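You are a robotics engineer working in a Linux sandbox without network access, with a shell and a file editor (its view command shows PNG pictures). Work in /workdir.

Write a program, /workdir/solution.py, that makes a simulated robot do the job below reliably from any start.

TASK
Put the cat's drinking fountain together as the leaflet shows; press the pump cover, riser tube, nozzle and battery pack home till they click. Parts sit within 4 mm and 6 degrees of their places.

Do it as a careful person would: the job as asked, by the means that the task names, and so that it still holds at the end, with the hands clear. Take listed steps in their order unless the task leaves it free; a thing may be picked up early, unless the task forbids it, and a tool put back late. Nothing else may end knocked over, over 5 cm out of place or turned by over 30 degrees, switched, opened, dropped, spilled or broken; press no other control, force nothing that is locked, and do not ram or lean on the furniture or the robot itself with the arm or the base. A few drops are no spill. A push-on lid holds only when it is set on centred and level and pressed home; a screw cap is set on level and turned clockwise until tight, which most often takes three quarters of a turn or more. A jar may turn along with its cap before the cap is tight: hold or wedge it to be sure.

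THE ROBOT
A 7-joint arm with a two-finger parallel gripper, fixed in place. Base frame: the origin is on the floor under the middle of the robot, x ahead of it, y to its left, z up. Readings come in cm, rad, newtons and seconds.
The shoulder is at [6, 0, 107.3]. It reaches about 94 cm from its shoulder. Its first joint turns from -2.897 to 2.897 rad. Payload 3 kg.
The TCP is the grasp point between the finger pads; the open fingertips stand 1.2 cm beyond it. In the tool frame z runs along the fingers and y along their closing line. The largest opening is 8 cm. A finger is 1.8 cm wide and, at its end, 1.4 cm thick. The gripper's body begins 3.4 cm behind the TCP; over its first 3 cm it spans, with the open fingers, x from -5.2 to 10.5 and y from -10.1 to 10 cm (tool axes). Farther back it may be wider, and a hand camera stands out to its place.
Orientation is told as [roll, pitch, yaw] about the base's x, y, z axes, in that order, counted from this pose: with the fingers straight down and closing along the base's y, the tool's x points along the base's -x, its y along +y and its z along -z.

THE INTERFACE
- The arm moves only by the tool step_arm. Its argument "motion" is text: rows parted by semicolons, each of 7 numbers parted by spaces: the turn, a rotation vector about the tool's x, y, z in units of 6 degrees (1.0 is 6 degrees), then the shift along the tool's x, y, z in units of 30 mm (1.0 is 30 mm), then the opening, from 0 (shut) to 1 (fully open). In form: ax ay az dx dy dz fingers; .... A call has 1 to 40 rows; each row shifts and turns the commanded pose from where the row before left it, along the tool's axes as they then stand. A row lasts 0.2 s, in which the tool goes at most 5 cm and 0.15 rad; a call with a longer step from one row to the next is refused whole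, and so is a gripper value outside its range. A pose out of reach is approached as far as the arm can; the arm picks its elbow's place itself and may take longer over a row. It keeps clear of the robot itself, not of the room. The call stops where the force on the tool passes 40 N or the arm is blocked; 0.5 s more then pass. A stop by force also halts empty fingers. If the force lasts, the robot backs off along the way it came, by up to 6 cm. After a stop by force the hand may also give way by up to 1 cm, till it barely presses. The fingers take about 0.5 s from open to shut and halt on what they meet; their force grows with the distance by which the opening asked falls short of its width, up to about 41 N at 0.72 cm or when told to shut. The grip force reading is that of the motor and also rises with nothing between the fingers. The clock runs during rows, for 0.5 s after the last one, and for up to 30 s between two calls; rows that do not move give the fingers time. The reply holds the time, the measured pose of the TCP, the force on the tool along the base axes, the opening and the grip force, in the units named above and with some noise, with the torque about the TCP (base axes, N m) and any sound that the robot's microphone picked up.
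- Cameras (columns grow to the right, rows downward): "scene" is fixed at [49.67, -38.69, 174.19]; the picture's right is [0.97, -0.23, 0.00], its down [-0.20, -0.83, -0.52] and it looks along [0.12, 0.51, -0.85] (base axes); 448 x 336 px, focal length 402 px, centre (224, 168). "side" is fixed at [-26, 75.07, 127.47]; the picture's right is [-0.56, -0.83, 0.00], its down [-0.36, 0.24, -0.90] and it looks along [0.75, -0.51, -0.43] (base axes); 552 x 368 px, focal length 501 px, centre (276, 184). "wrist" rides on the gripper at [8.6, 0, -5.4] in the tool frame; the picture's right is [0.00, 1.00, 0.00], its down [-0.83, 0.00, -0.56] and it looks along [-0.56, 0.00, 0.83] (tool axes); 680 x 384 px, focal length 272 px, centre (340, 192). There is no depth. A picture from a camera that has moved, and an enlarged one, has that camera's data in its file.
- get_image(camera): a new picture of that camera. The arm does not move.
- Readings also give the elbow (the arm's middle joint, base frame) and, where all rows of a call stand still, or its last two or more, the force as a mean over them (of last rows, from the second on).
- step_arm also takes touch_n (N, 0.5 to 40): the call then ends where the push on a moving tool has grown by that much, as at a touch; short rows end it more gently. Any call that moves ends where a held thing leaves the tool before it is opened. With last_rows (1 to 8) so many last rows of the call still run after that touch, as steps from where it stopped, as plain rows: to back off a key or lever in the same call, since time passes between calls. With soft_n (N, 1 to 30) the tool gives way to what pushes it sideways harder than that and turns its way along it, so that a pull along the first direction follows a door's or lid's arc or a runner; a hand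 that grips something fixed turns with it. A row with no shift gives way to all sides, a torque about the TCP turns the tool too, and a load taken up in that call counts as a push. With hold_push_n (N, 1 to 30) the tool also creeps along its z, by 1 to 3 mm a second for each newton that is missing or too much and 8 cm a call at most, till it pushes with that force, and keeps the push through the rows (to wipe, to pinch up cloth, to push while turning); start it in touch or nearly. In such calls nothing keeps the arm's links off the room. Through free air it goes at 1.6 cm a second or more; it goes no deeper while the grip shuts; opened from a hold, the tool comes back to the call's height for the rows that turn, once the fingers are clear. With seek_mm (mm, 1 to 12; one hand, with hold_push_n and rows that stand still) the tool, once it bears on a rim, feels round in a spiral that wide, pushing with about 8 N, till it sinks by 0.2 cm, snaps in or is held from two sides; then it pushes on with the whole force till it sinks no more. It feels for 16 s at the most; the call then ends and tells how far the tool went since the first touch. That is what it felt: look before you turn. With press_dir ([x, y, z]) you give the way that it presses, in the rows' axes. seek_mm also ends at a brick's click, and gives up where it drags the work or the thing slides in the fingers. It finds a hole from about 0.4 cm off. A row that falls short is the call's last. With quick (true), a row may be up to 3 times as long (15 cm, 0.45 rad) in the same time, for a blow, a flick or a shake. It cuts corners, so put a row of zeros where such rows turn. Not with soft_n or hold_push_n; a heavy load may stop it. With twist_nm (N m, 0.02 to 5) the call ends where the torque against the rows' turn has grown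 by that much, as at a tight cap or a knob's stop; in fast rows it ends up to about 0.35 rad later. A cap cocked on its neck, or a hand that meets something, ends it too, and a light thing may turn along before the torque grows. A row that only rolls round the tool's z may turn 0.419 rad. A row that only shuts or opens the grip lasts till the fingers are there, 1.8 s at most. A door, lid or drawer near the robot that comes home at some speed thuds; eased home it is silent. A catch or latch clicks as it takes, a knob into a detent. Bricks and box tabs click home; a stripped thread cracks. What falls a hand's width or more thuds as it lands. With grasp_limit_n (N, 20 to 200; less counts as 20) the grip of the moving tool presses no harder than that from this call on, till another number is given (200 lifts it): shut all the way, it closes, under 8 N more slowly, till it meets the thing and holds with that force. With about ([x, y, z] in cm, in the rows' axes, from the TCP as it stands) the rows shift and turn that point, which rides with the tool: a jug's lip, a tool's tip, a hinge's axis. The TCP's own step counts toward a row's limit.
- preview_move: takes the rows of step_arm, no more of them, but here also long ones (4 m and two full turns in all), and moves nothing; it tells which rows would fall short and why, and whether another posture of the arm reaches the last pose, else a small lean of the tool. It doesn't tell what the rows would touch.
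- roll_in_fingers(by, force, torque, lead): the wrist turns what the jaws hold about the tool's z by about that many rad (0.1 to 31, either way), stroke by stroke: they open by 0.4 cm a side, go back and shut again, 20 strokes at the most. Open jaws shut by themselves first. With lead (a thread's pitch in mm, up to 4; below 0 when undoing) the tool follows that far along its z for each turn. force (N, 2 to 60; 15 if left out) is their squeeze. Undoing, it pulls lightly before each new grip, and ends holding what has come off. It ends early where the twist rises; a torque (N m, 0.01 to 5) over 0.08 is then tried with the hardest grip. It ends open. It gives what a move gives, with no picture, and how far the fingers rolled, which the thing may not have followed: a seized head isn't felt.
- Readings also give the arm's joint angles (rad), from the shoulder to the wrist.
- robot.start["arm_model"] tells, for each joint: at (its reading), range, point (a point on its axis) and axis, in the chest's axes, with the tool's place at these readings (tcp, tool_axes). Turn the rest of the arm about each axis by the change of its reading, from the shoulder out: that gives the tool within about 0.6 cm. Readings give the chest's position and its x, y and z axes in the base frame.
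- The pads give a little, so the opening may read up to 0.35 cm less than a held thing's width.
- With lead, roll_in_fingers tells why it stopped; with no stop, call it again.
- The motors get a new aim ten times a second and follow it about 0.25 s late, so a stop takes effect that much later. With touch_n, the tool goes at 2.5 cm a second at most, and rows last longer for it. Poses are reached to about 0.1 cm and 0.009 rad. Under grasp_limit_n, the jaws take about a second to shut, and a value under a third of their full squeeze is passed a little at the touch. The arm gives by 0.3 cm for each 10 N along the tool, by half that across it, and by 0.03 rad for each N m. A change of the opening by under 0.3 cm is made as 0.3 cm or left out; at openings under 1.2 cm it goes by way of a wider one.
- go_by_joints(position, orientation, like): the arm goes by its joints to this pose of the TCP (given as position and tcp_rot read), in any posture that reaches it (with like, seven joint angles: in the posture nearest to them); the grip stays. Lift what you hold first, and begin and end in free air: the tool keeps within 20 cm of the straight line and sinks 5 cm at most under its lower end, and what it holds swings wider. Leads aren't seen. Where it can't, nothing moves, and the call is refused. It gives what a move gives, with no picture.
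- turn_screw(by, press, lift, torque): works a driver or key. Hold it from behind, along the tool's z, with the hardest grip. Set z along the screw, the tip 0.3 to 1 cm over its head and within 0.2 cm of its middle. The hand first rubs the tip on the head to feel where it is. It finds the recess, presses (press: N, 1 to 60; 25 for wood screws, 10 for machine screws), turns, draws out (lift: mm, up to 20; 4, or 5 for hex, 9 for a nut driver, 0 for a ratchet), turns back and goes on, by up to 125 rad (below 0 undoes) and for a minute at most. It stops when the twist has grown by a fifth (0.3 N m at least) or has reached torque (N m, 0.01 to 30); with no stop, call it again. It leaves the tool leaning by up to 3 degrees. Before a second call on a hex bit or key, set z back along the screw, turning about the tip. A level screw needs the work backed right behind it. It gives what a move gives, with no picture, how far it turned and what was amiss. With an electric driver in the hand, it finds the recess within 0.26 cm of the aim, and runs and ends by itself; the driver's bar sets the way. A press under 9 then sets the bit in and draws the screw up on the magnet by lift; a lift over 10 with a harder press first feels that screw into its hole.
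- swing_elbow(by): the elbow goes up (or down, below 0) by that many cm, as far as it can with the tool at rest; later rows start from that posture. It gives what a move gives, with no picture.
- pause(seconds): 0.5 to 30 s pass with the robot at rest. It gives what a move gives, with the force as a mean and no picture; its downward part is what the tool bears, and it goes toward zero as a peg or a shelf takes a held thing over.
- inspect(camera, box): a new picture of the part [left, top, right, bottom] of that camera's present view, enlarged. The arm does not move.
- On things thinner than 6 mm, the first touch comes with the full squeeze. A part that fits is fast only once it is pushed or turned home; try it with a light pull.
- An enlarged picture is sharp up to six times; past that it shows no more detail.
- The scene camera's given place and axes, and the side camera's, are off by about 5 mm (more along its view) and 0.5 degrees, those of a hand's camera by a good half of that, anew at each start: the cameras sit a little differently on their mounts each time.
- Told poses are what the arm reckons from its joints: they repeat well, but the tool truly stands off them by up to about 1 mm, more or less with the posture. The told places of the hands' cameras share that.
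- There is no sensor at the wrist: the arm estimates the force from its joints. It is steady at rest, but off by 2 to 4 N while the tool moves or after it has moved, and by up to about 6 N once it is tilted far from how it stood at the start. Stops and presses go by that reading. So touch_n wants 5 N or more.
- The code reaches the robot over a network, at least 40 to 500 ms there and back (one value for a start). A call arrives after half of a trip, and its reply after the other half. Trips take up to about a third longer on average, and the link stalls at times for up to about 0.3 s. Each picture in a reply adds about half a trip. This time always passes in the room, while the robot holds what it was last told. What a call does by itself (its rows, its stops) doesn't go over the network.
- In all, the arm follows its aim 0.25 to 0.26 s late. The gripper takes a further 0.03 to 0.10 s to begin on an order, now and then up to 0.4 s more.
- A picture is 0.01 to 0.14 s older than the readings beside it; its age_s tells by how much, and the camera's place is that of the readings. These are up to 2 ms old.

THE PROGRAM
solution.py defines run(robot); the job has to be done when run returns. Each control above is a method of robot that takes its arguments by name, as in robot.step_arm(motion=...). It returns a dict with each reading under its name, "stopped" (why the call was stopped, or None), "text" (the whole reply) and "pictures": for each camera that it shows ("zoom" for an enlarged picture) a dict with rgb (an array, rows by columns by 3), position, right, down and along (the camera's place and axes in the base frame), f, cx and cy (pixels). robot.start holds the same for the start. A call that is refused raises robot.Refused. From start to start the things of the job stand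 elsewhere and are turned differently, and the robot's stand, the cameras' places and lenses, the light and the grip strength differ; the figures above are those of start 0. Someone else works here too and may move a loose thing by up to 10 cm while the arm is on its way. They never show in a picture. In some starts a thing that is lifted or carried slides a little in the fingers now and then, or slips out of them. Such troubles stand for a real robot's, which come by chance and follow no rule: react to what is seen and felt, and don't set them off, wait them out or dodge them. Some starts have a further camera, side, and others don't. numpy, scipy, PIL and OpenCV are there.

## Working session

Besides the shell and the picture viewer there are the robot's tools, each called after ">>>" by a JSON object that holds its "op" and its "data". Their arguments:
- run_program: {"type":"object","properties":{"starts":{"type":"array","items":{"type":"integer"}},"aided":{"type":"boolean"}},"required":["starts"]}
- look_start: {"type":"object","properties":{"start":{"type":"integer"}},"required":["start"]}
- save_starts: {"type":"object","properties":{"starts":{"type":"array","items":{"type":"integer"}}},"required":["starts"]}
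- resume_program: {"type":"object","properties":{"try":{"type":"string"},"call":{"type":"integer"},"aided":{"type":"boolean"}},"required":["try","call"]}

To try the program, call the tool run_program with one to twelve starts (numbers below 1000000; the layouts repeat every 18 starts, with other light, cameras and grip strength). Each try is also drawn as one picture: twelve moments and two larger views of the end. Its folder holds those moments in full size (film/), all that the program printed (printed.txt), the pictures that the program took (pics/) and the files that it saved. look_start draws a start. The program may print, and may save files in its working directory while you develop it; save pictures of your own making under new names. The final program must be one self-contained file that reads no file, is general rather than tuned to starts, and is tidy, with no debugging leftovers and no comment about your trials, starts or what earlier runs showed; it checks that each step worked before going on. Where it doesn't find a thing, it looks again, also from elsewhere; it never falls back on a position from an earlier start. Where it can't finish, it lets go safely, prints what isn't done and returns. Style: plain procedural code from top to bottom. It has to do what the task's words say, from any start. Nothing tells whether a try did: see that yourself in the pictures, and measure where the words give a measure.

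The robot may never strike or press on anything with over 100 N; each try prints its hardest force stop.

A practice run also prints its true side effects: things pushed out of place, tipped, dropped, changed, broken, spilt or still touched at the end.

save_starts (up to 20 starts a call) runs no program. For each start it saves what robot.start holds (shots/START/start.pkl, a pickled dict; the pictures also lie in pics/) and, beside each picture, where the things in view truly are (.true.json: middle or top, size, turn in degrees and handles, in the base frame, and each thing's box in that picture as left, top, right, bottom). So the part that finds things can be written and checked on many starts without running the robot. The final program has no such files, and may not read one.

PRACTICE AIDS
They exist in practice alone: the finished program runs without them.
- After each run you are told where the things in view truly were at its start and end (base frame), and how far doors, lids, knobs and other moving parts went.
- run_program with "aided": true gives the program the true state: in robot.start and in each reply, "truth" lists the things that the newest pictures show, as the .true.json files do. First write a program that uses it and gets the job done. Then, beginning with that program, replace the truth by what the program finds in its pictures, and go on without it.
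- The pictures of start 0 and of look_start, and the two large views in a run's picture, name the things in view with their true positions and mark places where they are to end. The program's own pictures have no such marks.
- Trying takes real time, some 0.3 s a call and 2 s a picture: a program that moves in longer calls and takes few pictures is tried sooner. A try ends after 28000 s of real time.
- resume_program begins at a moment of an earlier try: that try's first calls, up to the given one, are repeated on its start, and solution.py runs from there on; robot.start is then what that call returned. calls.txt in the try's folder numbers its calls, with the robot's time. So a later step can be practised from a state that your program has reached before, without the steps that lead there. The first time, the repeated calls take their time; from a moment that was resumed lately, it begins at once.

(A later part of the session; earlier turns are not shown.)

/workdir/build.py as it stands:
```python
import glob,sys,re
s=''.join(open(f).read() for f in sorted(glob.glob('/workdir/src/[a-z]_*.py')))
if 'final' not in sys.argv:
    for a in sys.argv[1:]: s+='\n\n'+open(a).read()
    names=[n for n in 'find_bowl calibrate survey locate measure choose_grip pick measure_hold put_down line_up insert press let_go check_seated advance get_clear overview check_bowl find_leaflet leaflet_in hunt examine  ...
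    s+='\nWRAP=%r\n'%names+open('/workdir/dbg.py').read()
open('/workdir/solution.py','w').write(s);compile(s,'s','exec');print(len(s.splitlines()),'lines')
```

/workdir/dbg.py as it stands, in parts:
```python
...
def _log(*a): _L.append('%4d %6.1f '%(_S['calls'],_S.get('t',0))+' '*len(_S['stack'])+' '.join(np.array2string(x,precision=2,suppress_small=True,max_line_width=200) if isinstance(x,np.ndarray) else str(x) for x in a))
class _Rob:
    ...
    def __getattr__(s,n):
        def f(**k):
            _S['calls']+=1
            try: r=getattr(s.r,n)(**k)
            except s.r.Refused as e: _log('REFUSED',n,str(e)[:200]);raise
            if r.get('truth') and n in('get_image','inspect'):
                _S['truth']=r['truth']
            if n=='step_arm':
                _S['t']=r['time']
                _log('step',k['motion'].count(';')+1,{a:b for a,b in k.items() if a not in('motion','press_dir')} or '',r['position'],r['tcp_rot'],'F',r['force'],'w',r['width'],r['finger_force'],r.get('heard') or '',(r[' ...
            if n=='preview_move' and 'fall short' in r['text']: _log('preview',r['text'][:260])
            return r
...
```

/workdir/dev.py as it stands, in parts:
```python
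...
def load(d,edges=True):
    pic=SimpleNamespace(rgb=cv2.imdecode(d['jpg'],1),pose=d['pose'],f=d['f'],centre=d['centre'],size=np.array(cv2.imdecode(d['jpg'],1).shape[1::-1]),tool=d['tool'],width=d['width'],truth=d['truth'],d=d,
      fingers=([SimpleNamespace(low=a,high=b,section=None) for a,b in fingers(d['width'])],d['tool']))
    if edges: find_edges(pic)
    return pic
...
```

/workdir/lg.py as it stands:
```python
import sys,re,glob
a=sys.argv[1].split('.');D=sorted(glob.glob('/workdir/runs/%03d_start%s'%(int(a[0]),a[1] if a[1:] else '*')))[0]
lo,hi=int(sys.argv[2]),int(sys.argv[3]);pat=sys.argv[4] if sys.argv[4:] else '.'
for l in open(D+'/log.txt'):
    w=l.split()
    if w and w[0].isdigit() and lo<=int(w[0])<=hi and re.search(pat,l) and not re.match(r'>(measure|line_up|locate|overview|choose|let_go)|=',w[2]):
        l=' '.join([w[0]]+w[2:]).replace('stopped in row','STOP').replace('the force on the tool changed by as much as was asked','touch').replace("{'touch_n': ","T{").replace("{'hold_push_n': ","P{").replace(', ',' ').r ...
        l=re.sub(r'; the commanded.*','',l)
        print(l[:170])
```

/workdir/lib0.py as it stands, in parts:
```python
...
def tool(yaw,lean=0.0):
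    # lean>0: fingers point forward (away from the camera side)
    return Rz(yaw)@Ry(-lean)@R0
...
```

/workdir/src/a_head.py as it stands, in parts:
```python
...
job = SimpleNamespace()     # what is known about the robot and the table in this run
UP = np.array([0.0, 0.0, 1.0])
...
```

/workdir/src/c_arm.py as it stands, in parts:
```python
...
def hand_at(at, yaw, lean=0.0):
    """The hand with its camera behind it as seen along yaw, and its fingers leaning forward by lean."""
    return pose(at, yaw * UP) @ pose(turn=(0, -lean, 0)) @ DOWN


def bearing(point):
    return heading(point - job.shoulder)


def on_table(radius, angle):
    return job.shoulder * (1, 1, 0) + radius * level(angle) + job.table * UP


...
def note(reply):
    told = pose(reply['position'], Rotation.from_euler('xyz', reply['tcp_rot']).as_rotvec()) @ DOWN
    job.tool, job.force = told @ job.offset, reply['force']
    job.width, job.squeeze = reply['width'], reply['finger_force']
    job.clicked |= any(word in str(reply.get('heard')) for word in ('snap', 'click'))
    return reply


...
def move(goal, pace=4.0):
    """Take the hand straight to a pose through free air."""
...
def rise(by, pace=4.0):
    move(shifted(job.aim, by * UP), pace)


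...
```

```bash
cd /workdir && ls runs | tail -16; for r in 047 048 049; do for d in runs/${r}_*; do echo $d; cat $d/printed.txt | head -30; done; done; python3 rep.py 46 | cut -c1-220
```

```text
041_start9
042_start15
043_start12
044_start9
045_start15
046_start10
046_start12
046_start13
046_start14
046_start15
046_start17
046_start8
046_start9
047_start9
048_start9
049_start9
runs/047_start9
5.4 5.43 0.7
Traceback (most recent call last):
  File "solution.py", line 1688, in run
    try: _run(_Rob(robot))
         ~~~~^^^^^^^^^^^^^
  File "solution.py", line 1615, in run
    picture(apply(job.tool,corners((-4,-4,0),(4,4,4))))
    ~~~~~~~^^^^^^^^^^^^^^^^^^^^^^^^^^^^^^^^^^^^^^^^^^^^
  File "solution.py", line 1659, in picture
    p=_picture(*a);p.id=len(_P);p.truth=_S['truth']
  File "solution.py", line 775, in picture
    lens = job.robot.start['pictures']['wrist']
           ~~~~~~~~~~~~~~~~~~~~~~~~~~~^^^^^^^^^
KeyError: 'wrist'

calls 3 pics 0 cpu 0 t 199.8
runs/048_start9
5.4 5.43 0.7
5.0 5.0 1.1
4.6 4.6 2.9
4.0 4.12 6.9
calls 13 pics 4 cpu 0 t 207.3
runs/049_start9
[ 58.9 -25.   82. ] [ 59.  -25.   78.4]
[array([ 59. , -24.9,  82. ]), array([ 59. , -25. ,  78.4])]
[ 58.96 -25.06  79.32] 5.62 30.2 [-0.5, -1.0, 1.8] [array([ 58.9, -25. ,  78.4]), array([ 59. , -25.2,  78.4])]
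[ 58.97 -25.06  79.34] 5.62 29.7 [-0.4, -1.1, 2.0] [array([ 58.9, -25. ,  78.4]), array([ 59. , -25.2,  78.4])]
[ 58.96 -25.06  79.33] 5.62 29.9 [-0.6, -1.0, 1.9] [array([ 58.9, -25. ,  78.4]), array([ 59. , -25.2,  78.4])]
calls 11 pics 0 cpu 0 t 218.4
== 046_start8 ['Not fitted: sleeve, riser, basket, filter, filter, filter, dish, flower, nozzle, battery.', 'calls 499 pics 138 cpu 181 t 829.6']
   95 cover 104! it is no longer where it was 
   109 cover hunt examine L 
   155 sleeve L 174! it is not in the fingers as it should be 
   181 sleeve hunt examine put_down 
   222 sleeve L 241! it is not in the fingers as it should be 
   248 sleeve hunt examine 266! the hand cannot get at it 
   271 sleeve hunt examine 289! the hand cannot get at it 
   294 sleeve hunt examine 312! the hand cannot get at it 
   317 sleeve hunt examine 335! the hand cannot get at it 
   340 sleeve hunt examine 358! the hand cannot get at it 
   363 sleeve hunt examine 381! the hand cannot get at it 
   386 sleeve hunt examine 404! the hand cannot get at it 
   409 sleeve hunt examine 427! the hand cannot get at it 
   432 sleeve hunt examine 450! the hand cannot get at it 
   455 sleeve hunt examine 473! the hand cannot get at it 
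   478 sleeve hunt examine 496! the hand cannot get at it 
== 046_start9 ['Not fitted: sleeve, riser, basket, filter, filter, filter, dish, flower, nozzle, battery.', 'calls 509 pics 139 cpu 178 t 857.6']
   60 impeller put_down 
   144 sleeve L 164! it is not in the fingers as it should be 
   171 sleeve hunt examine put_down 
   216 sleeve hunt examine L 251! it is not in the fingers as it should be 
   258 sleeve hunt examine 276! the hand cannot get at it 
   281 sleeve hunt examine 299! the hand cannot get at it 
   304 sleeve hunt examine 322! the hand cannot get at it 
   327 sleeve hunt examine 345! the hand cannot get at it 
   350 sleeve hunt examine 368! the hand cannot get at it 
   373 sleeve hunt examine 391! the hand cannot get at it 
   396 sleeve hunt examine 414! the hand cannot get at it 
   419 sleeve hunt examine 437! the hand cannot get at it 
   442 sleeve hunt examine 460! the hand cannot get at it 
   465 sleeve hunt examine 483! the hand cannot get at it 
   488 sleeve hunt examine 506! the hand cannot get at it 
== 046_start10 ['The fountain is put together.', 'calls 1196 pics 187 cpu 186 t 1543.7']
   46 pump THUD@62 62! it slipped out of the fingers 
   67 pump hunt examine L 
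   163 sleeve L 183! it is not in the fingers as it should be 
   190 sleeve hunt examine 
   314 filter 351! the hand cannot get at it 
   356 filter hunt examine 430! the hand cannot get at it 
   435 filter hunt examine 508! the hand cannot get at it 
   513 filter hunt examine 586! the hand cannot get at it 
   591 filter hunt examine 650! the place cannot be seen from two sides 
   655 filter hunt examine 728! the hand cannot get at it 
   733 filter hunt examine 792! the place cannot be seen from two sides 
   797 filter hunt examine L 
   873 filter 884! it is no longer where it was 
   890 filter hunt examine L 
   1009 nozzle put_down 
   1045 nozzle hunt examine L 
   1127 battery hunt examine put_down 
   1165 battery L seek 
== 046_start12 ['Not fitted: sleeve, riser, basket, filter, filter, filter, dish, flower, nozzle, battery.', 'calls 711 pics 132 cpu 157 t 753.1']
   147 sleeve L 167! it is not in the fingers as it should be 
   174 sleeve hunt examine put_down 
   221 sleeve hunt examine 242! it is no longer where it was 
   247 sleeve hunt examine L 280! it is not in the fingers as it should be 
   287 sleeve hunt examine put_down 
   334 sleeve hunt examine 373! its seat cannot be reached with this grip put_down 401! there is no way to look there 
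   416 sleeve hunt examine 454! its seat cannot be reached with this grip put_down 483! there is no way to look there 
   498 sleeve hunt examine 537! its seat cannot be reached with this grip 553! there is no way to look there 
   570 sleeve hunt examine 608! its seat cannot be reached with this grip put_down 638! there is no way to look there 
   653 sleeve hunt examine 691! its seat cannot be reached with this grip put_down 
== 046_start13 ['The fountain is put together.', 'calls 691 pics 150 cpu 124 t 1008.4']
   115 sleeve 130! it slipped out of the fingers 
   135 sleeve hunt examine 163! it slipped out of the fingers 
   168 sleeve hunt examine 196! it slipped out of the fingers 
   201 sleeve hunt examine L 234! it is not in the fingers as it should be 
   241 sleeve hunt examine 
   588 battery hunt examine put_down 
   641 battery hunt examine L seek 
== 046_start14 ['Not fitted: sleeve, riser, basket, filter, filter, filter, dish, flower, nozzle, battery.', 'calls 458 pics 130 cpu 176 t 770.9']
   122 sleeve L 141! it is not in the fingers as it should be 
   148 sleeve hunt examine put_down 179! it slipped out of the fingers 
   184 sleeve hunt examine 202! the hand cannot get at it 
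   207 sleeve hunt examine 225! the hand cannot get at it 
   230 sleeve hunt examine 248! the hand cannot get at it 
   253 sleeve hunt examine 271! the hand cannot get at it 
   276 sleeve hunt examine 294! the hand cannot get at it 
   299 sleeve hunt examine 317! the hand cannot get at it 
   322 sleeve hunt examine 340! the hand cannot get at it 
   345 sleeve hunt examine 363! the hand cannot get at it 
   368 sleeve hunt examine 386! the hand cannot get at it 
   391 sleeve hunt examine 409! the hand cannot get at it 
   414 sleeve hunt examine 432! the hand cannot get at it 
   437 sleeve hunt examine 455! the hand cannot get at it 
== 046_start15 ['Not fitted: sleeve, riser, basket, filter, filter, filter, dish, flower, nozzle, battery.', 'calls 499 pics 133 cpu 167 t 750.7']
   62 impeller put_down 
   143 sleeve L 163! it is not in the fingers as it should be 
   170 sleeve hunt examine put_down 
   211 sleeve 225! it slipped out of the fingers 
   230 sleeve hunt examine L 263! it is not in the fingers as it should be 
   270 sleeve hunt examine 288! the hand cannot get at it 
   293 sleeve hunt examine 311! the hand cannot get at it 
   316 sleeve hunt examine 334! the hand cannot get at it 
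   339 sleeve hunt examine 357! the hand cannot get at it 
   362 sleeve hunt examine 380! the hand cannot get at it 
   385 sleeve hunt examine 403! the hand cannot get at it 
   408 sleeve hunt examine 426! the hand cannot get at it 
   431 sleeve hunt examine 449! the hand cannot get at it 
   454 sleeve hunt examine 473! the hand cannot get at it 
   478 sleeve hunt examine 496! the hand cannot get at it 
== 046_start17 ['Not fitted: battery.', 'calls 2177 pics 501 cpu 315 t 2356.0']
   128 sleeve L 148! it is not in the fingers as it should be 
   155 sleeve hunt examine 
   363 dish L seek 
   487 battery hunt examine L seek 544! it does not seem to sit home 
   558 battery hunt hunt survey hunt hunt hunt hunt hunt hunt hunt hunt 
   701 battery hunt hunt survey hunt hunt hunt hunt 821! the place cannot be seen from two sides 
   828 battery hunt hunt survey hunt hunt hunt hunt 948! the place cannot be seen from two sides 
   955 battery hunt hunt survey hunt hunt hunt hunt 1073! the place cannot be seen from two sides 
   1089 battery hunt hunt survey hunt hunt hunt hunt 1208! the place cannot be seen from two sides 
   1224 battery hunt hunt survey hunt hunt hunt hunt 1347! the place cannot be seen from two sides 
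   1363 battery hunt hunt survey hunt hunt hunt hunt 1484! the place cannot be seen from two sides 
   1500 battery hunt hunt survey hunt hunt hunt hunt 1623! the place cannot be seen from two sides 
   1639 battery hunt hunt survey hunt hunt hunt hunt 1762! the place cannot be seen from two sides 
   1778 battery hunt hunt survey hunt hunt hunt hunt 1903! the place cannot be seen from two sides 
   1919 battery hunt hunt survey hunt hunt hunt hunt 2039! the place cannot be seen from two sides 
   2055 battery hunt hunt survey hunt hunt hunt hunt 2174! the place cannot be seen from two sides 
```

```bash
cd /workdir && python3 lg.py 46.10 314 335 | cut -c1-330 | head -40; grep -n "preview" runs/046_start10/log.txt | sed -n '1,3p;30,32p' | cut -c1-330
```

```text
314 fit#68 basket q0.67 d [ 0.11 -0.03 -0.04] [0.1 0 3.3] ERR [0.04 -0.07 -0.03] tilt 0.1/0
314 fit#68 basket q0.65 d [-0.01 0 0 ] [ 0 0 -0.] ERR [0.03 -0.07 0.01] tilt 0.0/0
314 >confirm filter
315 preview would fall short: row 3 4 5 6 (row 3: joint 1 at its end (1 is at the shoulder); short by 1.3 cm and 0.035 rad; another posture of the arm reaches the last po
316 preview would fall short: row 4 5 6 (row 4: joint 1 at its end (1 is at the shoulder); short by 7.8 cm and 0.175 rad; another posture of the arm reaches the last pose
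317 preview would fall short: row 3 4 5 (row 3: joint 1 at its end (1 is at the shoulder); short by 7.4 cm and 0.157 rad; another posture of the arm reaches the last pose
318 preview would fall short: row 5 6 7 8 (row 5: joint 1 at its end (1 is at the shoulder); short by 6.0 cm and 0.297 rad; another posture of the arm reaches the last po
319 preview would fall short: row 3 4 5 (row 3: joint 1 at its end (1 is at the shoulder); short by 4.0 cm and 0.087 rad; another posture of the arm reaches the last pose
320 preview would fall short: row 3 4 5 (row 3: joint 1 at its end (1 is at the shoulder); short by 6.0 cm and 0.087 rad; another posture of the arm reaches the last pose
321 preview would fall short: row 5 6 7 8 (row 5: joint 1 at its end (1 is at the shoulder); short by 2.8 cm and 0.14 rad; another posture of the arm reaches the last pos
322 preview would fall short: row 3 4 5 6 (row 3: joint 1 at its end (1 is at the shoulder); short by 0.4 cm and 0.017 rad; another posture of the arm reaches the last po
323 preview would fall short: row 4 5 6 7 8 (row 4: joint 1 at its end (1 is at the shoulder); short by 2.6 cm and 0.122 rad; another posture of the arm reaches the last 
325 step 6 [38.96 -46.24 92.79] [0.0 0.031 -0.948] F [-0.1 1.3 0.5] w 7.96 0.0
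327 fit#70 filter q0.76 d [ 0.11 0.03 0 ] [0 0 0.] ERR [0.06 0.03 0.01] tilt 0.0/0
327 >advance filter
328 preview would fall short: row 2 3 4 (row 2: joint 1 at its end (1 is at the shoulder); short by 11.2 cm and 0.175 rad; another posture of the arm reaches the last pos
329 preview would fall short: row 2 3 4 5 (row 2: joint 1 at its end (1 is at the shoulder); short by 4.3 cm and 0.14 rad; another posture of the arm reaches the last pos
330 preview would fall short: row 2 3 4 5 6 (row 2: joint 1 at its end (1 is at the shoulder); short by 2.1 cm and 0.105 rad; another posture of the arm reaches the last 
331 preview would fall short: row 2 3 4 5 6 (row 2: joint 1 at its end (1 is at the shoulder); short by 2.1 cm and 0.14 rad; another posture of the arm reaches the last p
332 preview would fall short: row 2 3 4 (row 2: joint 1 at its end (1 is at the shoulder); short by 12.4 cm and 0.087 rad; another posture of the arm reaches the last pos
333 preview would fall short: row 2 3 4 5 6 7 (row 2: joint 1 at its end (1 is at the shoulder); short by 1.1 cm and 0.105 rad; another posture of the arm reaches the las
334 preview would fall short: row 2 3 4 5 (row 2: joint 1 at its end (1 is at the shoulder); short by 5.6 cm and 0.14 rad; another posture of the arm reaches the last pos
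335 preview would fall short: row 2 3 4 5 6 7 8 (row 2: joint 1 at its end (1 is at the shoulder); short by 0.8 cm and 0.087 rad; another posture of the arm reaches the l
432: 315  548.5    preview would fall short: row 3, 4, 5, 6 (row 3: joint 1 at its end (1 is at the shoulder); short by 1.3 cm and 0.035 rad; another posture of the arm reaches the last pose)
433: 316  548.5    preview would fall short: row 4, 5, 6 (row 4: joint 1 at its end (1 is at the shoulder); short by 7.8 cm and 0.175 rad; another posture of the arm reaches the last pose)
434: 317  548.5    preview would fall short: row 3, 4, 5 (row 3: joint 1 at its end (1 is at the shoulder); short by 7.4 cm and 0.157 rad; another posture of the arm reaches the last pose)
469: 348  556.3   preview would fall short: row 2, 3, 4, 5, 6, 7, 8, 9 (row 2: joint 1 at its end (1 is at the shoulder); short by 1.1 cm and 0.122 rad; another posture of the arm reaches the last pose)
470: 349  556.3   preview would fall short: row 2, 3, 4, 5, 6, 7, 8, 9, 10 (row 2: joint 1 at its end (1 is at the shoulder); short by 0.7 cm and 0.087 rad; another posture of the arm reaches the last pose)
471: 350  556.3   preview would fall short: row 2, 3, 4, 5, 6, 7, 8, 9, 10, 11 (row 2: joint 1 at its end (1 is at the shoulder); short by 0.5 cm and 0.07 rad; another posture of the arm reaches the last pose)
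```

```bash
cd /workdir && python3 lg.py 46.12 334 402 | cut -c1-300 | head -60; grep  "preview" runs/046_start12/log.txt | sed -n '1,3p;30,32p' | cut -c1-330
```

```text
334 fit#84 bowl q0.61 d [0 -0.05 0 ] [ 0 0 -0.] ERR [-0.07 0.01 -0.02] tilt 0.0/0
334 >hunt sleeve
336 step 15 [24.48 48.9 96.95] [0.0 -0.002 -0.473] F [-0.4 0.9 0.1] w 7.99 0.1
339 step 12 [27.88 36.79 96.99] [-0.002 -0.001 1.028] F [0.2 -0.1 1.6] w 7.99 0.1
342 step 14 [41.19 41.06 97.01] [0.007 0.0 2.735] F [-0.8 0.2 1.1] w 7.99 0.0
343 step 1 [41.22 40.85 97.03] [-0.001 0.004 2.732] F [-0.7 -0.5 0.9] w 7.99 0.1
344 >colour_peaks sleeve
344 peaks [[30.19 43.12 74.68]
344 >examine sleeve
345 preview would fall short: row 12 13 14 (row 12: joint 1 7 at its end (1 is at the shoulder); short by 0.8 cm and 0.14 rad; another posture of the arm reaches the last
347 step 21 [26.42 42.18 88.8] [0.003 -0.009 0.045] F [0.5 -0.5 1.1] w 7.99 0.0
350 step 8 [28.31 38.95 88.79] [0.002 -0.007 1.049] F [0.5 0.2 1.2] w 7.99 0.0
353 step 14 [33.81 40.66 88.76] [0.0 -0.004 2.747] F [-0.6 -1.0 1.6] w 7.99 0.1
354 >pose_in sleeve
354 fit#90 sleeve q0.65 d [0.13 0.1 0.05] [ 0.1 0.1 51.9] ERR [0.02 -0.05 0.02] tilt 0.1/0
354 >advance sleeve
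355 grip True ([30.42 42.35 77.58 0.0 -0.0 0.0 0.12] (7.1 5.6))
355 >pick sleeve
356 step 13 [30.42 42.42 82.56] [-0.002 0.002 1.166] F [0.3 -0.6 1.6] w 7.1 0.0
357 fit#91 sleeve q0.62 d [ 0.02 0 0 ] [0 0 -0.] ERR [0.03 -0.05 -0.02] tilt 0.0/0
358 step 1 [30.45 42.43 80.47] [-0.002 0.003 1.169] F [-0.3 0.2 1.3] w 7.1 0.0
359 step 6 T{7} [30.46 42.4 77.49] [-0.002 0.003 1.169] F [-1.1 -0.2 1.9] w 7.1 0.1
360 step 1 [30.46 42.4 77.51] [-0.002 0.002 1.169] F [-1.0 -0.1 2.2] w 5.45 1.6
361 step 3 [30.49 42.38 79.96] [-0.002 0.002 1.169] F [0.2 0.9 0.1] w 5.45 0.8
361 >insert sleeve
362 preview would fall short: row 2 3 4 5 (row 2: joint 1 at its end (1 is at the shoulder); short by 8.3 cm and 0.157 rad; another posture of the arm reaches the last po
363 preview would fall short: row 2 3 4 5 (row 2: joint 1 at its end (1 is at the shoulder); short by 8.4 cm and 0.07 rad; another posture of the arm reaches the last pos
364 preview would fall short: row 2 3 4 5 (row 2: joint 1 at its end (1 is at the shoulder); short by 8.4 cm and 0.017 rad; another posture of the arm reaches the last po
365 preview would fall short: row 2 3 4 5 (row 2: joint 1 at its end (1 is at the shoulder); short by 8.4 cm and 0.105 rad; another posture of the arm reaches the last po
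366 preview would fall short: row 2 3 4 5 6 (row 2: joint 1 at its end (1 is at the shoulder); short by 5.2 cm and 0.122 rad; another posture of the arm reaches the last 
367 preview would fall short: row 2 3 4 5 6 7 (row 2: joint 1 at its end (1 is at the shoulder); short by 1.7 cm and 0.07 rad; another posture of the arm reaches the last
368 preview would fall short: row 2 3 4 5 6 (row 2: joint 1 at its end (1 is at the shoulder); short by 3.5 cm and 0.105 rad; another posture of the arm reaches the last 
369 preview would fall short: row 2 3 4 5 6 (row 2: joint 1 at its end (1 is at the shoulder); short by 4.9 cm and 0.175 rad; another posture of the arm reaches the last 
370 preview would fall short: row 2 3 4 5 6 7 8 (row 2: joint 1 at its end (1 is at the shoulder); short by 0.6 cm and 0.035 rad; another posture of the arm reaches the l
371 preview would fall short: row 2 3 4 5 6 7 8 (row 2: joint 1 at its end (1 is at the shoulder); short by 0.7 cm and 0.035 rad; another posture of the arm reaches the l
372 preview would fall short: row 2 3 4 5 6 7 (row 2: joint 1 at its end (1 is at the shoulder); short by 2.6 cm and 0.105 rad; another posture of the arm reaches the las
373 preview would fall short: row 3 4 5 6 7 8 9 (row 3: joint 1 at its end (1 is at the shoulder); short by 3.9 cm and 0.279 rad; another posture of the arm reaches the l
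373 ! its seat cannot be reached with this grip
373 ! its seat cannot be reached with this grip
373 >get_clear
374 step 1 [30.48 42.39 79.99] [-0.002 0.002 1.169] F [0.1 0.7 0.0] w 4.75 3.5
375 step 4 [30.44 42.35 85.02] [-0.002 0.002 1.169] F [-0.1 -0.5 0.3] w 4.72 3.1
375 >put_down
377 step 1 [30.43 42.36 84.98] [-0.002 0.002 1.169] F [0.0 -0.3 0.3] w 4.72 3.3
378 step 2 [32.71 44.65 80.5] [-0.002 0.004 1.03] F [0.0 -0.1 0.7] w 4.72 2.9
379 step 1 T{8} [32.7 44.65 80.47] [-0.002 0.0 1.03] F [0.2 -0.9 0.8] w 4.72 2.9
380 step 1 [32.7 44.65 80.47] [-0.002 0.0 1.03] F [0.2 -0.8 0.8] w 5.45 0.0
381 fit#92 sleeve q0.14 d [0.87 0.02 0.36] [ 0.1 10.8 0 ] ERR [-0.26 -1.35 2.57] tilt 10.5/0
382 fit#93 sleeve q0.29 d [0.21 0.22 2.16] [ 0.8 3.1 0 ] ERR [-0.22 -0.86 0.8] tilt 3.0/0
383 step 1 T{6} [32.87 44.47 80.64] [0.017 -0.054 1.028] F [-0.7 -0.8 0.8] w 5.45 0.2
384 step 9 T{6} [32.85 44.46 79.36] [0.017 -0.054 1.028] F [-1.4 -0.3 2.7] w 5.45 0.0
385 step 1 [32.84 44.46 79.36] [0.017 -0.054 1.028] F [-1.4 -0.3 2.7] w 6.73 0.0
386 step 3 [32.88 44.47 81.85] [0.017 -0.054 1.028] F [-0.5 -0.5 -0.1] w 6.73 0.0
387 step 2 [32.86 44.44 85.86] [0.017 -0.054 1.028] F [-1.3 -0.6 -0.4] w 6.73 0.1
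388 step 1 [32.84 44.45 85.87] [0.017 -0.054 1.028] F [-1.4 -0.8 -0.3] w 7.72 0.0
389 step 4 [32.8 44.43 90.91] [0.017 -0.054 1.028] F [-1.4 -0.9 -0.2] w 7.72 0.1
389 >check_bowl
390 preview would fall short: row 2 3 4 5 (row 2: joint 1 at its end (1 is at the shoulder); short by 8.7 cm and 0.192 rad; another posture of the arm reaches the last po
391 preview would fall short: row 2 3 4 5 6 (row 2: joint 1 at its end (1 is at the shoulder); short by 5.7 cm and 0.14 rad; another posture of the arm reaches the last p
392 preview would fall short: row 2 3 4 5 6 7 8 (row 2: joint 1 at its end (1 is at the shoulder); short by 2.0 cm and 0.105 rad; another posture of the arm reaches the l
 345  439.9    preview would fall short: row 12, 13, 14 (row 12: joint 1, 7 at its end (1 is at the shoulder); short by 0.8 cm and 0.14 rad; another posture of the arm reaches the last pose)
 362  469.2   preview would fall short: row 2, 3, 4, 5 (row 2: joint 1 at its end (1 is at the shoulder); short by 8.3 cm and 0.157 rad; another posture of the arm reaches the last pose)
 363  469.2   preview would fall short: row 2, 3, 4, 5 (row 2: joint 1 at its end (1 is at the shoulder); short by 8.4 cm and 0.07 rad; another posture of the arm reaches the last pose)
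 408  490.9   preview would fall short: row 2, 3, 4, 5 (row 2: joint 1 at its end (1 is at the shoulder); short by 5.3 cm and 0.105 rad; another posture of the arm reaches the last pose)
 409  490.9   preview would fall short: row 2, 3, 4, 5 (row 2: joint 1 at its end (1 is at the shoulder); short by 8.4 cm and 0.192 rad; another posture of the arm reaches the last pose)
 410  490.9   preview would fall short: row 2, 3, 4, 5, 6, 7 (row 2: joint 1 at its end (1 is at the shoulder); short by 1.4 cm and 0.07 rad; another posture of the arm reaches the last pose)
```

```bash
cd /workdir && ls runs/046_start10; head -c 1500 runs/046_start10/calls.txt; python3 - <<'E'
import pickle
s=pickle.load(open('shots/0/start.pkl','rb'))
print(s.keys());print(s['arm_model']);print(s['text'][:1500])
E
```

```text
calls.txt
film
film.png
log.txt
pics
pics.pkl
printed.txt
solution.py
1 0.3 s preview_move
2 2.4 s step_arm
3 2.7 s get_image
4 3.5 s preview_move
5 5.2 s step_arm
6 5.6 s get_image
7 6.4 s preview_move
8 8.9 s step_arm
9 9.3 s get_image
10 10.1 s preview_move
11 12.0 s step_arm
12 12.3 s get_image
13 13.2 s preview_move
14 15.8 s step_arm
15 16.2 s get_image
16 17.0 s preview_move
17 19.3 s step_arm
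18 19.7 s get_image
19 20.9 s preview_move
20 24.7 s step_arm
21 25.0 s inspect
22 25.9 s preview_move
23 29.4 s step_arm
24 29.8 s inspect
25 30.6 s preview_move
26 32.3 s step_arm
27 32.7 s inspect
28 33.5 s preview_move
29 36.8 s step_arm
30 37.2 s inspect
31 38.1 s preview_move
32 41.4 s step_arm
33 41.8 s inspect
34 42.7 s inspect
35 43.4 s preview_move
36 48.5 s step_arm
37 48.9 s get_image
38 49.7 s preview_move
39 52.7 s step_arm
40 53.1 s get_image
41 54.0 s preview_move
42 56.2 s step_arm
43 56.7 s get_image
44 57.5 s preview_move
45 60.1 s step_arm
46 60.5 s get_image
47 62.9 s preview_move
48 66.7 s step_arm
49 68.5 s step_arm
50 69.6 s step_arm
51 69.9 s get_image
52 70.8 s inspect
53 71.7 s preview_move
54 77.1 s step_arm
55 78.3 s step_arm
56 78.7 s inspect
57 80.1 s step_arm
58 82.3 s step_arm
59 84.1 s step_arm
60 85.6 s step_arm
61 86.2 s preview_move
62 87.7 s step_arm
63 89.0 s step_arm
64 90.7 s step_arm
65 91.2 s preview_move
66 96.8 s step_arm
67 97.2 s get_image
68 98.2 s preview_move
69 101.6 s step_arm
70 102.0 s get_image
71 102.8 s preview_move
72 106.1 s step_arm
73 106.5 s get_image
74 107.2 s preview_move
75 111.1 s sdict_keys(['stopped', 'text', 'time', 'position', 'tcp_rot', 'force', 'ft_torque', 'width', 'finger_force', 'joint angles', 'elbow', 'chest position', 'chest axes', 'pictures', 'arm_model'])
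{'at': [-0.37926, -0.55571, -0.01728, 2.60106, -0.01012, 1.09624, -0.38991], 'range': [[-2.86234, 2.86234], [-1.72788, 1.72788], [-2.86234, 2.86234], [0.10472, 3.03687], [-2.86234, 2.86234], [-0.57596, 3.12414], [-3.64774, 2.07694]], 'point': [[6.0, 0.0, 0.0], [6.0, 0.0, 0.0], [-9.49, 6.17, 26.85], [-3.03, 3.44, 31.2], [32.03, -11.03, 20.98], [32.03, -11.03, 20.98], [40.17, -14.36, 10.28]], 'axis': [[0.0, 0.0, 1.0], [0.3702, 0.929, 0.0], [-0.4901, 0.1953, 0.8495], [0.3838, 0.9234, 0.0091], [0.8229, -0.3375, -0.457], [0.3795, 0.9252, 0.0001], [0.0, 0.0001, -1.0]], 'slides': [False, False, False, False, False, False, False], 'tcp': [40.17, -14.36, 0.28], 'tool_axes': [[-1.0, -0.0006, 0.0], [-0.0006, 1.0, 0.0001], [0.0, 0.0001, -1.0]]}
time: 0.0
position: [40.18, -14.36, 107.59]
tcp_rot: [0.0, 0.0, 0.002]
force: [0.0, 0.0, 0.0]
ft_torque: [0.0, 0.0, 0.0]
width: 8.01
finger_force: 0.0
joint angles: [-0.379, -0.555, -0.017, 2.601, -0.01, 1.096, -0.389]
elbow: [-2.99, 3.4, 138.49]
chest position: [0.01, -0.01, 107.3]
chest axes: [[1.0, 0.0004, 0.0], [-0.0004, 1.0, 0.0], [0.0, 0.0, 1.0]]
```

```bash
cd /workdir && python3 - <<'E'
exec(open('ed.py').read())
s=open('dbg.py').read()
s=s.replace("r['text'].replace('\\n','|')[:260] if 'seek_mm' in k else '')","r['text'].replace('\\n','|')[:260] if 'seek_mm' in k else '','Q',' '.join('%.1f'%v for v in r['joint angles']))")
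s=s.replace("            if n=='preview_move' and","            if n in('go_by_joints','swing_elbow'): _log(n,r['position'],r['tcp_rot'],r['stopped'],'Q',r['joint angles'])\n            if n=='preview_move' and")
open('dbg.py','w').write(s)
E
cat ed.py
cat > x_j.py <<'E'
def run(robot):
    job.robot, job.offset, job.mount_error, job.clicked = robot, np.eye(4), np.eye(4), False
    note(robot.start);job.aim, job.opening, job.held,job.hold,job.leaflet,job.things,job.table = job.tool, 8, None,None,None,[],74
    job.shoulder=np.array([6,0,107.3])
    def show(r): print(r['position'],r['tcp_rot'],'bearing %.2f'%bearing(np.array(r['position'])),r['joint angles'],r['elbow'],r['time'],r['stopped'])
    show(robot.start)
    show(robot.pause(seconds=0.5))
    r=robot.swing_elbow(by=20);show(r);print(r['text'][:400])
    b=bearing(job.tool[:3,3])
    rise(110-job.tool[2,3]);show(robot.pause(seconds=0.5))
    move(hand_at(on_table(50,b)+36*UP,b));r=robot.pause(seconds=0.5);show(r)
    r=robot.go_by_joints(position=r['position'],orientation=r['tcp_rot'],like=[float(b),0,0,2.0,0,1.2,0]);show(r);print(r['text'][:400])
    note(r);job.aim=job.tool
    rise(-3);show(robot.pause(seconds=0.5))
E
python3 build.py x_j.py; python3 lg.py 46.10 300 314 | cut -c1-120
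```

```text
def sub(f,a,b):
    f='/workdir/src/'+f if '/' not in f else f
    s=open(f).read();assert s.count(a)==1,(f,s.count(a),a);open(f,'w').write(s.replace(a,b))
def fn(f,name,text):
    import re
    f='/workdir/src/'+f;s=open(f).read()
    m=re.search(r'^def %s\(.*?(?=^\n\n(def |# --|[A-Z_]+ = )|\Z)'%name,s,re.S|re.M);assert m,name
    open(f,'w').write(s[:m.start()]+text.lstrip('\n')+s[m.end():])
1698 lines
300 step 29 T{6} [48.82 -25.88 87.95] [0.014 -0.032 -0.405] F [0.8 1.6 1.5] w 2.12 32.2 STOP 3: touch
301 step 29 T{6} [48.76 -25.85 87.93] [0.014 -0.032 -0.405] F [0.0 1.4 0.6] w 2.12 32.2 STOP 3: touch
302 step 26 [48.82 -25.79 87.85] [-0.007 0.002 -0.4] F [-1.7 1.8 34.9] w 2.12 31.6
303 step 22 [48.87 -25.84 87.83] [-0.012 0.0 -0.394] F [-2.9 0.3 35.4] w 2.12 32.5
304 step 22 [48.88 -25.81 87.84] [-0.012 0.0 -0.398] F [-3.0 0.7 36.4] w 2.12 32.3
305 step 22 [48.86 -25.89 87.82] [-0.012 0.002 -0.396] F [-0.9 1.0 35.6] w 2.12 32.4
306 step 22 [48.88 -25.89 87.8] [-0.011 0.005 -0.402] F [-2.3 1.0 36.5] w 2.12 32.1
307 step 1 [48.77 -25.77 87.81] [-0.014 0.002 -0.4] F [0.1 -2.2 10.2] w 2.12 31.8
308 step 1 [48.72 -25.68 87.86] [-0.014 0.004 -0.4] F [0.1 -2.8 2.7] w 2.12 31.9
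309 step 1 [48.71 -25.7 87.86] [-0.016 0.004 -0.4] F [-0.1 0.3 0.5] w 3.42 0.1
310 step 3 [48.68 -25.54 90.26] [0.0 0.007 -0.4] F [0.6 0.3 -1.5] w 3.42 0.1
311 step 1 [48.82 -25.68 90.36] [-0.016 0.0 -0.4] F [-0.8 0.9 1.1] w 3.42 0.0
312 step 2 [48.78 -25.68 94.31] [-0.016 0.0 -0.4] F [-0.8 0.5 -0.6] w 3.42 0.0
312 >check_seated basket
313 step 1 [48.75 -25.73 94.36] [-0.016 0.0 -0.4] F [-0.8 0.9 -0.8] w 7.96 0.0
314 fit#68 basket q0.67 d [ 0.11 -0.03 -0.04] [0.1 0 3.3] ERR [0.04 -0.07 -0.03] tilt 0.1/0
314 fit#68 basket q0.65 d [-0.01 0 0 ] [ 0 0 -0.] ERR [0.03 -0.07 0.01] tilt 0.0/0
314 >confirm filter
```

```bash
cd /workdir && python3 lg.py 46.10 262 302 | cut -c1-130; python3 lg.py 46.13 280 400 "STOP|>|P\{" | cut -c1-130 | head -70
```

```text
263 step 11 [63.13 11.1 98.83] [0.0 0.452 0.192] F [-1.6 0.1 1.1] w 7.96 0.0
265 fit#65 basket q0.82 d [ 0.33 -0.08 0 ] [0 0 0.] ERR [-0.02 -0.08 0.01] tilt 0.0/0
265 fit#65 basket q0.63 d [0 0 -0.] [0 0 0.4] ERR [-0.03 -0.07 0.01] tilt 0.0/0
265 >advance basket
266 grip True ([62.07 10.73 76.81 -0.0 0.0 0.0 -0.31] (3.7 2.2))
266 >pick basket
267 step 5 [61.96 10.81 81.85] [0.003 0.003 -0.117] F [0.0 -0.2 0.4] w 3.71 0.2
268 fit#66 basket q0.87 d [0.01 0.01 0 ] [0 0 0.] ERR [-0.01 -0.06 0.01] tilt 0.0/0
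268 fit#66 basket q0.70 d [0 0 -0.] [0 0 -0.] ERR [-0.02 -0.06 0.01] tilt 0.0/0
269 step 1 [62.0 10.87 79.8] [0.002 0.0 -0.117] F [-0.3 1.3 1.0] w 3.71 0.1
270 step 7 T{7} [62.03 10.85 76.83] [0.002 0.0 -0.117] F [0.0 0.6 1.6] w 3.71 0.0
271 step 1 [62.03 10.85 76.86] [0.002 0.0 -0.117] F [-0.8 0.0 2.0] w 2.12 31.6 STOP 1: the force on the tool passed its limit at 4
272 step 3 [61.97 10.85 79.35] [0.002 0.0 -0.117] F [0.7 0.5 -0.3] w 2.12 32.1
272 >insert basket
274 step 3 [61.95 10.81 91.4] [0.002 0.0 -0.117] F [-0.5 0.8 -0.8] w 2.12 31.5
275 step 10 [48.69 -25.48 91.28] [-0.003 -0.004 -0.402] F [-1.1 0.5 0.2] w 2.12 32.0
276 step 2 T{8} [48.64 -25.5 90.76] [-0.002 -0.004 -0.402] F [-0.4 0.6 1.3] w 2.12 32.0
277 fit#67 basket q0.70 d [-0.06 0 -0.02] [ 0.1 0 -0.1] ERR [0.05 -0.1 0.01] tilt 0.3/0
278 step 1 [48.66 -25.53 90.03] [-0.003 -0.003 -0.4] F [-0.6 0.0 1.5] w 2.12 32.0
278 >bring_home basket
279 step 35 T{6} [48.66 -25.58 88.67] [-0.004 -0.003 -0.402] F [-0.8 0.3 1.1] w 2.12 31.6 STOP 10: touch
280 step 28 T{6} [48.61 -25.56 88.67] [-0.004 -0.002 -0.402] F [-0.3 -0.8 -0.3] w 2.12 32.0 STOP 3: touch
280 >work_down
281 step 24 [48.78 -25.63 88.62] [0.0 -0.006 -0.393] F [-0.3 -0.9 15.4] w 2.12 32.2
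282 step 22 [48.76 -25.64 88.6] [0.0 0.002 -0.396] F [-2.1 1.1 20.9] w 2.12 32.0
283 step 22 [48.82 -25.73 88.55] [0.003 -0.002 -0.394] F [-1.1 -0.5 23.1] w 2.12 31.5
284 step 22 [48.82 -25.72 88.43] [0.0 -0.002 -0.4] F [0.1 0.8 23.2] w 2.12 31.9
285 step 22 [48.92 -25.74 88.14] [-0.005 -0.007 -0.391] F [-0.4 0.0 23.4] w 2.12 31.5
286 step 23 [48.85 -25.75 87.9] [-0.002 -0.002 -0.398] F [-0.8 0.6 28.7] w 2.12 32.2
287 step 22 [49.01 -25.66 87.92] [-0.026 0.009 -0.394] F [-2.6 1.8 4.4] w 2.12 31.2 STOP 5: the force on the tool passed its limit
288 step 29 T{6} [48.98 -25.72 87.93] [-0.026 0.007 -0.394] F [-0.9 1.6 1.7] w 2.12 31.5 STOP 3: touch
289 step 29 T{6} [48.99 -25.69 87.94] [-0.028 0.005 -0.396] F [-1.5 1.1 0.2] w 2.12 32.2 STOP 3: touch
290 step 26 [48.79 -25.77 87.89] [-0.002 0.0 -0.402] F [-0.9 1.0 33.9] w 2.12 32.1
291 step 22 [48.84 -25.77 87.89] [-0.004 -0.003 -0.396] F [-2.0 -0.6 37.4] w 2.12 31.9
292 step 22 [48.86 -25.77 87.88] [-0.004 -0.002 -0.402] F [-1.8 -0.9 37.2] w 2.12 32.1
293 step 22 [48.77 -25.73 87.9] [-0.015 -0.007 -0.396] F [-0.4 2.2 5.7] w 2.12 31.9 STOP 8: the force on the tool passed its limit
294 step 29 T{6} [48.75 -25.7 87.9] [-0.017 -0.009 -0.395] F [0.2 0.9 2.9] w 2.12 32.1 STOP 3: touch
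295 step 29 T{6} [48.77 -25.7 87.9] [-0.015 -0.007 -0.395] F [-0.7 1.3 1.4] w 2.12 31.8 STOP 3: touch
296 step 26 [48.83 -25.84 87.85] [-0.005 -0.005 -0.401] F [-2.2 1.0 33.7] w 2.12 31.8
297 step 22 [48.79 -25.8 87.85] [0.002 -0.01 -0.398] F [-2.4 2.4 37.7] w 2.12 32.2
298 step 22 [48.86 -25.79 87.85] [0.0 -0.005 -0.402] F [-3.4 2.7 37.5] w 2.12 31.9
299 step 22 [48.76 -25.94 87.94] [0.017 -0.03 -0.405] F [-0.6 0.4 2.6] w 2.12 32.0 STOP 5: the force on the tool passed its limit 
300 step 29 T{6} [48.82 -25.88 87.95] [0.014 -0.032 -0.405] F [0.8 1.6 1.5] w 2.12 32.2 STOP 3: touch
301 step 29 T{6} [48.76 -25.85 87.93] [0.014 -0.032 -0.405] F [0.0 1.4 0.6] w 2.12 32.2 STOP 3: touch
302 step 26 [48.82 -25.79 87.85] [-0.007 0.002 -0.4] F [-1.7 1.8 34.9] w 2.12 31.6
282 >confirm riser
286 >advance riser
287 >pick riser
293 >insert riser
299 >bring_home riser
305 >check_seated riser
307 >confirm basket
312 >advance basket
313 >pick basket
320 >insert basket
330 >bring_home basket
332 >work_down
387 >check_seated basket
389 >confirm filter
393 >advance filter
394 >pick filter
```

>>> {"op": "resume_program", "data": {"try": "046_start10", "call": 314, "aided": true}}

```text
start 10: the program ran to its end; ended at 563 s after 9 calls; force stops 4, the hardest at 42 N; side effects: none; picture: runs/050_start10/film.png
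truly, at the start (base frame, cm): cat fountain bowl middle [48.4, -27.4, 78.2], turned -97.0 degrees; fountain pump middle [63.6, -27.8, 75.3], turned 83.0 degrees; impeller middle [61.7, -7.3, 75.3], turned -50.0 degrees; foam sleeve middle [45.8, 17.3, 75.7], turned 9.0 degrees; filter basket middle [62.1, 10.8, 75.7], turned 38.0 degrees; carbon filter middle [33.8, -35.2, 74.8], turned 19.0 degrees; carbon filter middle [37.3, -44.2, 74.8], turned -56.0 degrees; carbon filter middle [42.5, -52.0, 74.8], turned -86.0 degrees; steel drinking dish middle [57.2, -60.9, 75.1], turned -84.0 degrees; flower spout middle [41.1, -59.8, 74.8], turned -48.0 degrees; pump cover middle [49.4, -4.8, 75.6], turned -49.0 degrees; riser tube middle [35.6, -13.0, 74.9], turned 90.0 degrees; nozzle middle [45.8, -76.5, 74.8], turned -106.0 degrees; battery pack middle [53.6, -43.7, 75.0], turned -25.0 degrees; small drying block middle [37.8, -4.5, 74.8], turned -90.0 degrees
truly, at the end (base frame, cm): cat fountain bowl middle [48.4, -27.4, 78.2], turned -97.0 degrees; fountain pump middle [48.7, -25.6, 76.3], turned 44.0 degrees; impeller middle [48.8, -25.5, 77.1], turned -76.0 degrees; foam sleeve middle [48.7, -25.7, 76.7], turned -57.0 degrees; filter basket middle [48.8, -25.6, 81.1], turned 25.0 degrees; carbon filter middle [33.8, -35.2, 74.8], turned 19.0 degrees; carbon filter middle [37.3, -44.2, 74.8], turned -56.0 degrees; carbon filter middle [42.5, -52.0, 74.8], turned -86.0 degrees; steel drinking dish middle [57.2, -60.9, 75.1], turned -84.0 degrees; flower spout middle [41.1, -59.8, 74.8], turned -48.0 degrees; pump cover middle [48.7, -25.6, 78.4], turned -80.0 degrees; riser tube middle [48.7, -25.6, 82.7], turned -15.0 degrees; nozzle middle [45.8, -76.5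, 74.8], turned -106.0 degrees; battery pack middle [53.6, -43.7, 75.0], turned -25.0 degrees; small drying block middle [37.8, -4.5, 74.8], turned -90.0 degrees; fountain leaflet middle [82.0, -29.8, 87.3], turned -86.0 degrees
[48.72, -25.74, 94.36] [-0.016, 0.0, -0.4] bearing -0.54 [-2.201, -0.597, 1.635, 2.332, 0.759, 0.923, -0.67] [23.4, 9.9, 133.11] 548.9 None
[48.72, -25.74, 94.36] [-0.016, 0.0, -0.4] bearing -0.54 [-2.201, -0.597, 1.635, 2.332, 0.759, 0.923, -0.67] [23.4, 9.9, 133.11] 550.4 None
[48.71, -25.78, 94.37] [-0.016, 0.0, -0.4] bearing -0.54 [-2.3, -0.232, 1.765, 2.372, 0.312, 0.749, -0.363] [17.9, 1.19, 137.7] 552.0 None
time: 552.0
position: [48.71, -25.78, 94.37]
tcp_rot: [-0.016, 0.0, -0.4]
force: [-0.5, 0.7, -0.5]
ft_torque: [0.09, 0.03, 0.21]
width: 7.96
finger_force: 0.0
joint angles: [-2.3, -0.232, 1.765, 2.372, 0.312, 0.749, -0.363]
elbow: [17.9, 1.19, 137.7]
out of reach, approached as far as the arm can: row 1
chest position: [-0.01, -0.02, 107.3]
chest axes: [[1.0, 0.0, 0.0], [0.0, 1.0, 0.0001], [0.0, -
[48.77, -25.7, 109.98] [-0.016, 0.0, -0.4] bearing -0.54 [-1.747, -0.403, 1.098, 2.171, 0.37, 1.183, -0.429] [14.79, 7.51, 137.79] 555.0 None
[48.88, -25.81, 109.96] [0.004, 0.007, -0.541] bearing -0.54 [-1.775, -0.398, 1.117, 2.159, 0.386, 1.199, -0.298] [15.1, 7.21, 137.8] 557.6 None
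[48.89, -25.84, 109.95] [0.006, 0.009, -0.539] bearing -0.54 [-0.527, -0.155, -0.016, 2.171, 0.003, 1.136, -0.005] [8.81, -1.7, 139.8] 560.7 None
time: 560.7
position: [48.89, -25.84, 109.95]
tcp_rot: [0.006, 0.009, -0.539]
force: [-0.6, 0.7, 1.9]
ft_torque: [-0.07, 0.16, 0.12]
width: 7.96
finger_force: 0.0
joint angles: [-0.527, -0.155, -0.016, 2.171, 0.003, 1.136, -0.005]
elbow: [8.81, -1.7, 139.8]
chest position: [0.0, -0.01, 107.3]
chest axes: [[1.0, 0.0, 0.0], [0.0, 1.0, 0.0], [0.0, 0.0, 1.0]]
stops so far: 4, the hardest at 42 N
[48.9, -25.81, 106.99] [0.007, 0.009, -0.539] bearing -0.54 [-0.527, -0.133, -0.017, 2.224, 0.005, 1.058, -0.007] [9.4, -2.11, 139.69] 563.3 None
calls 9 pics 0 cpu 0 t 562.0
```

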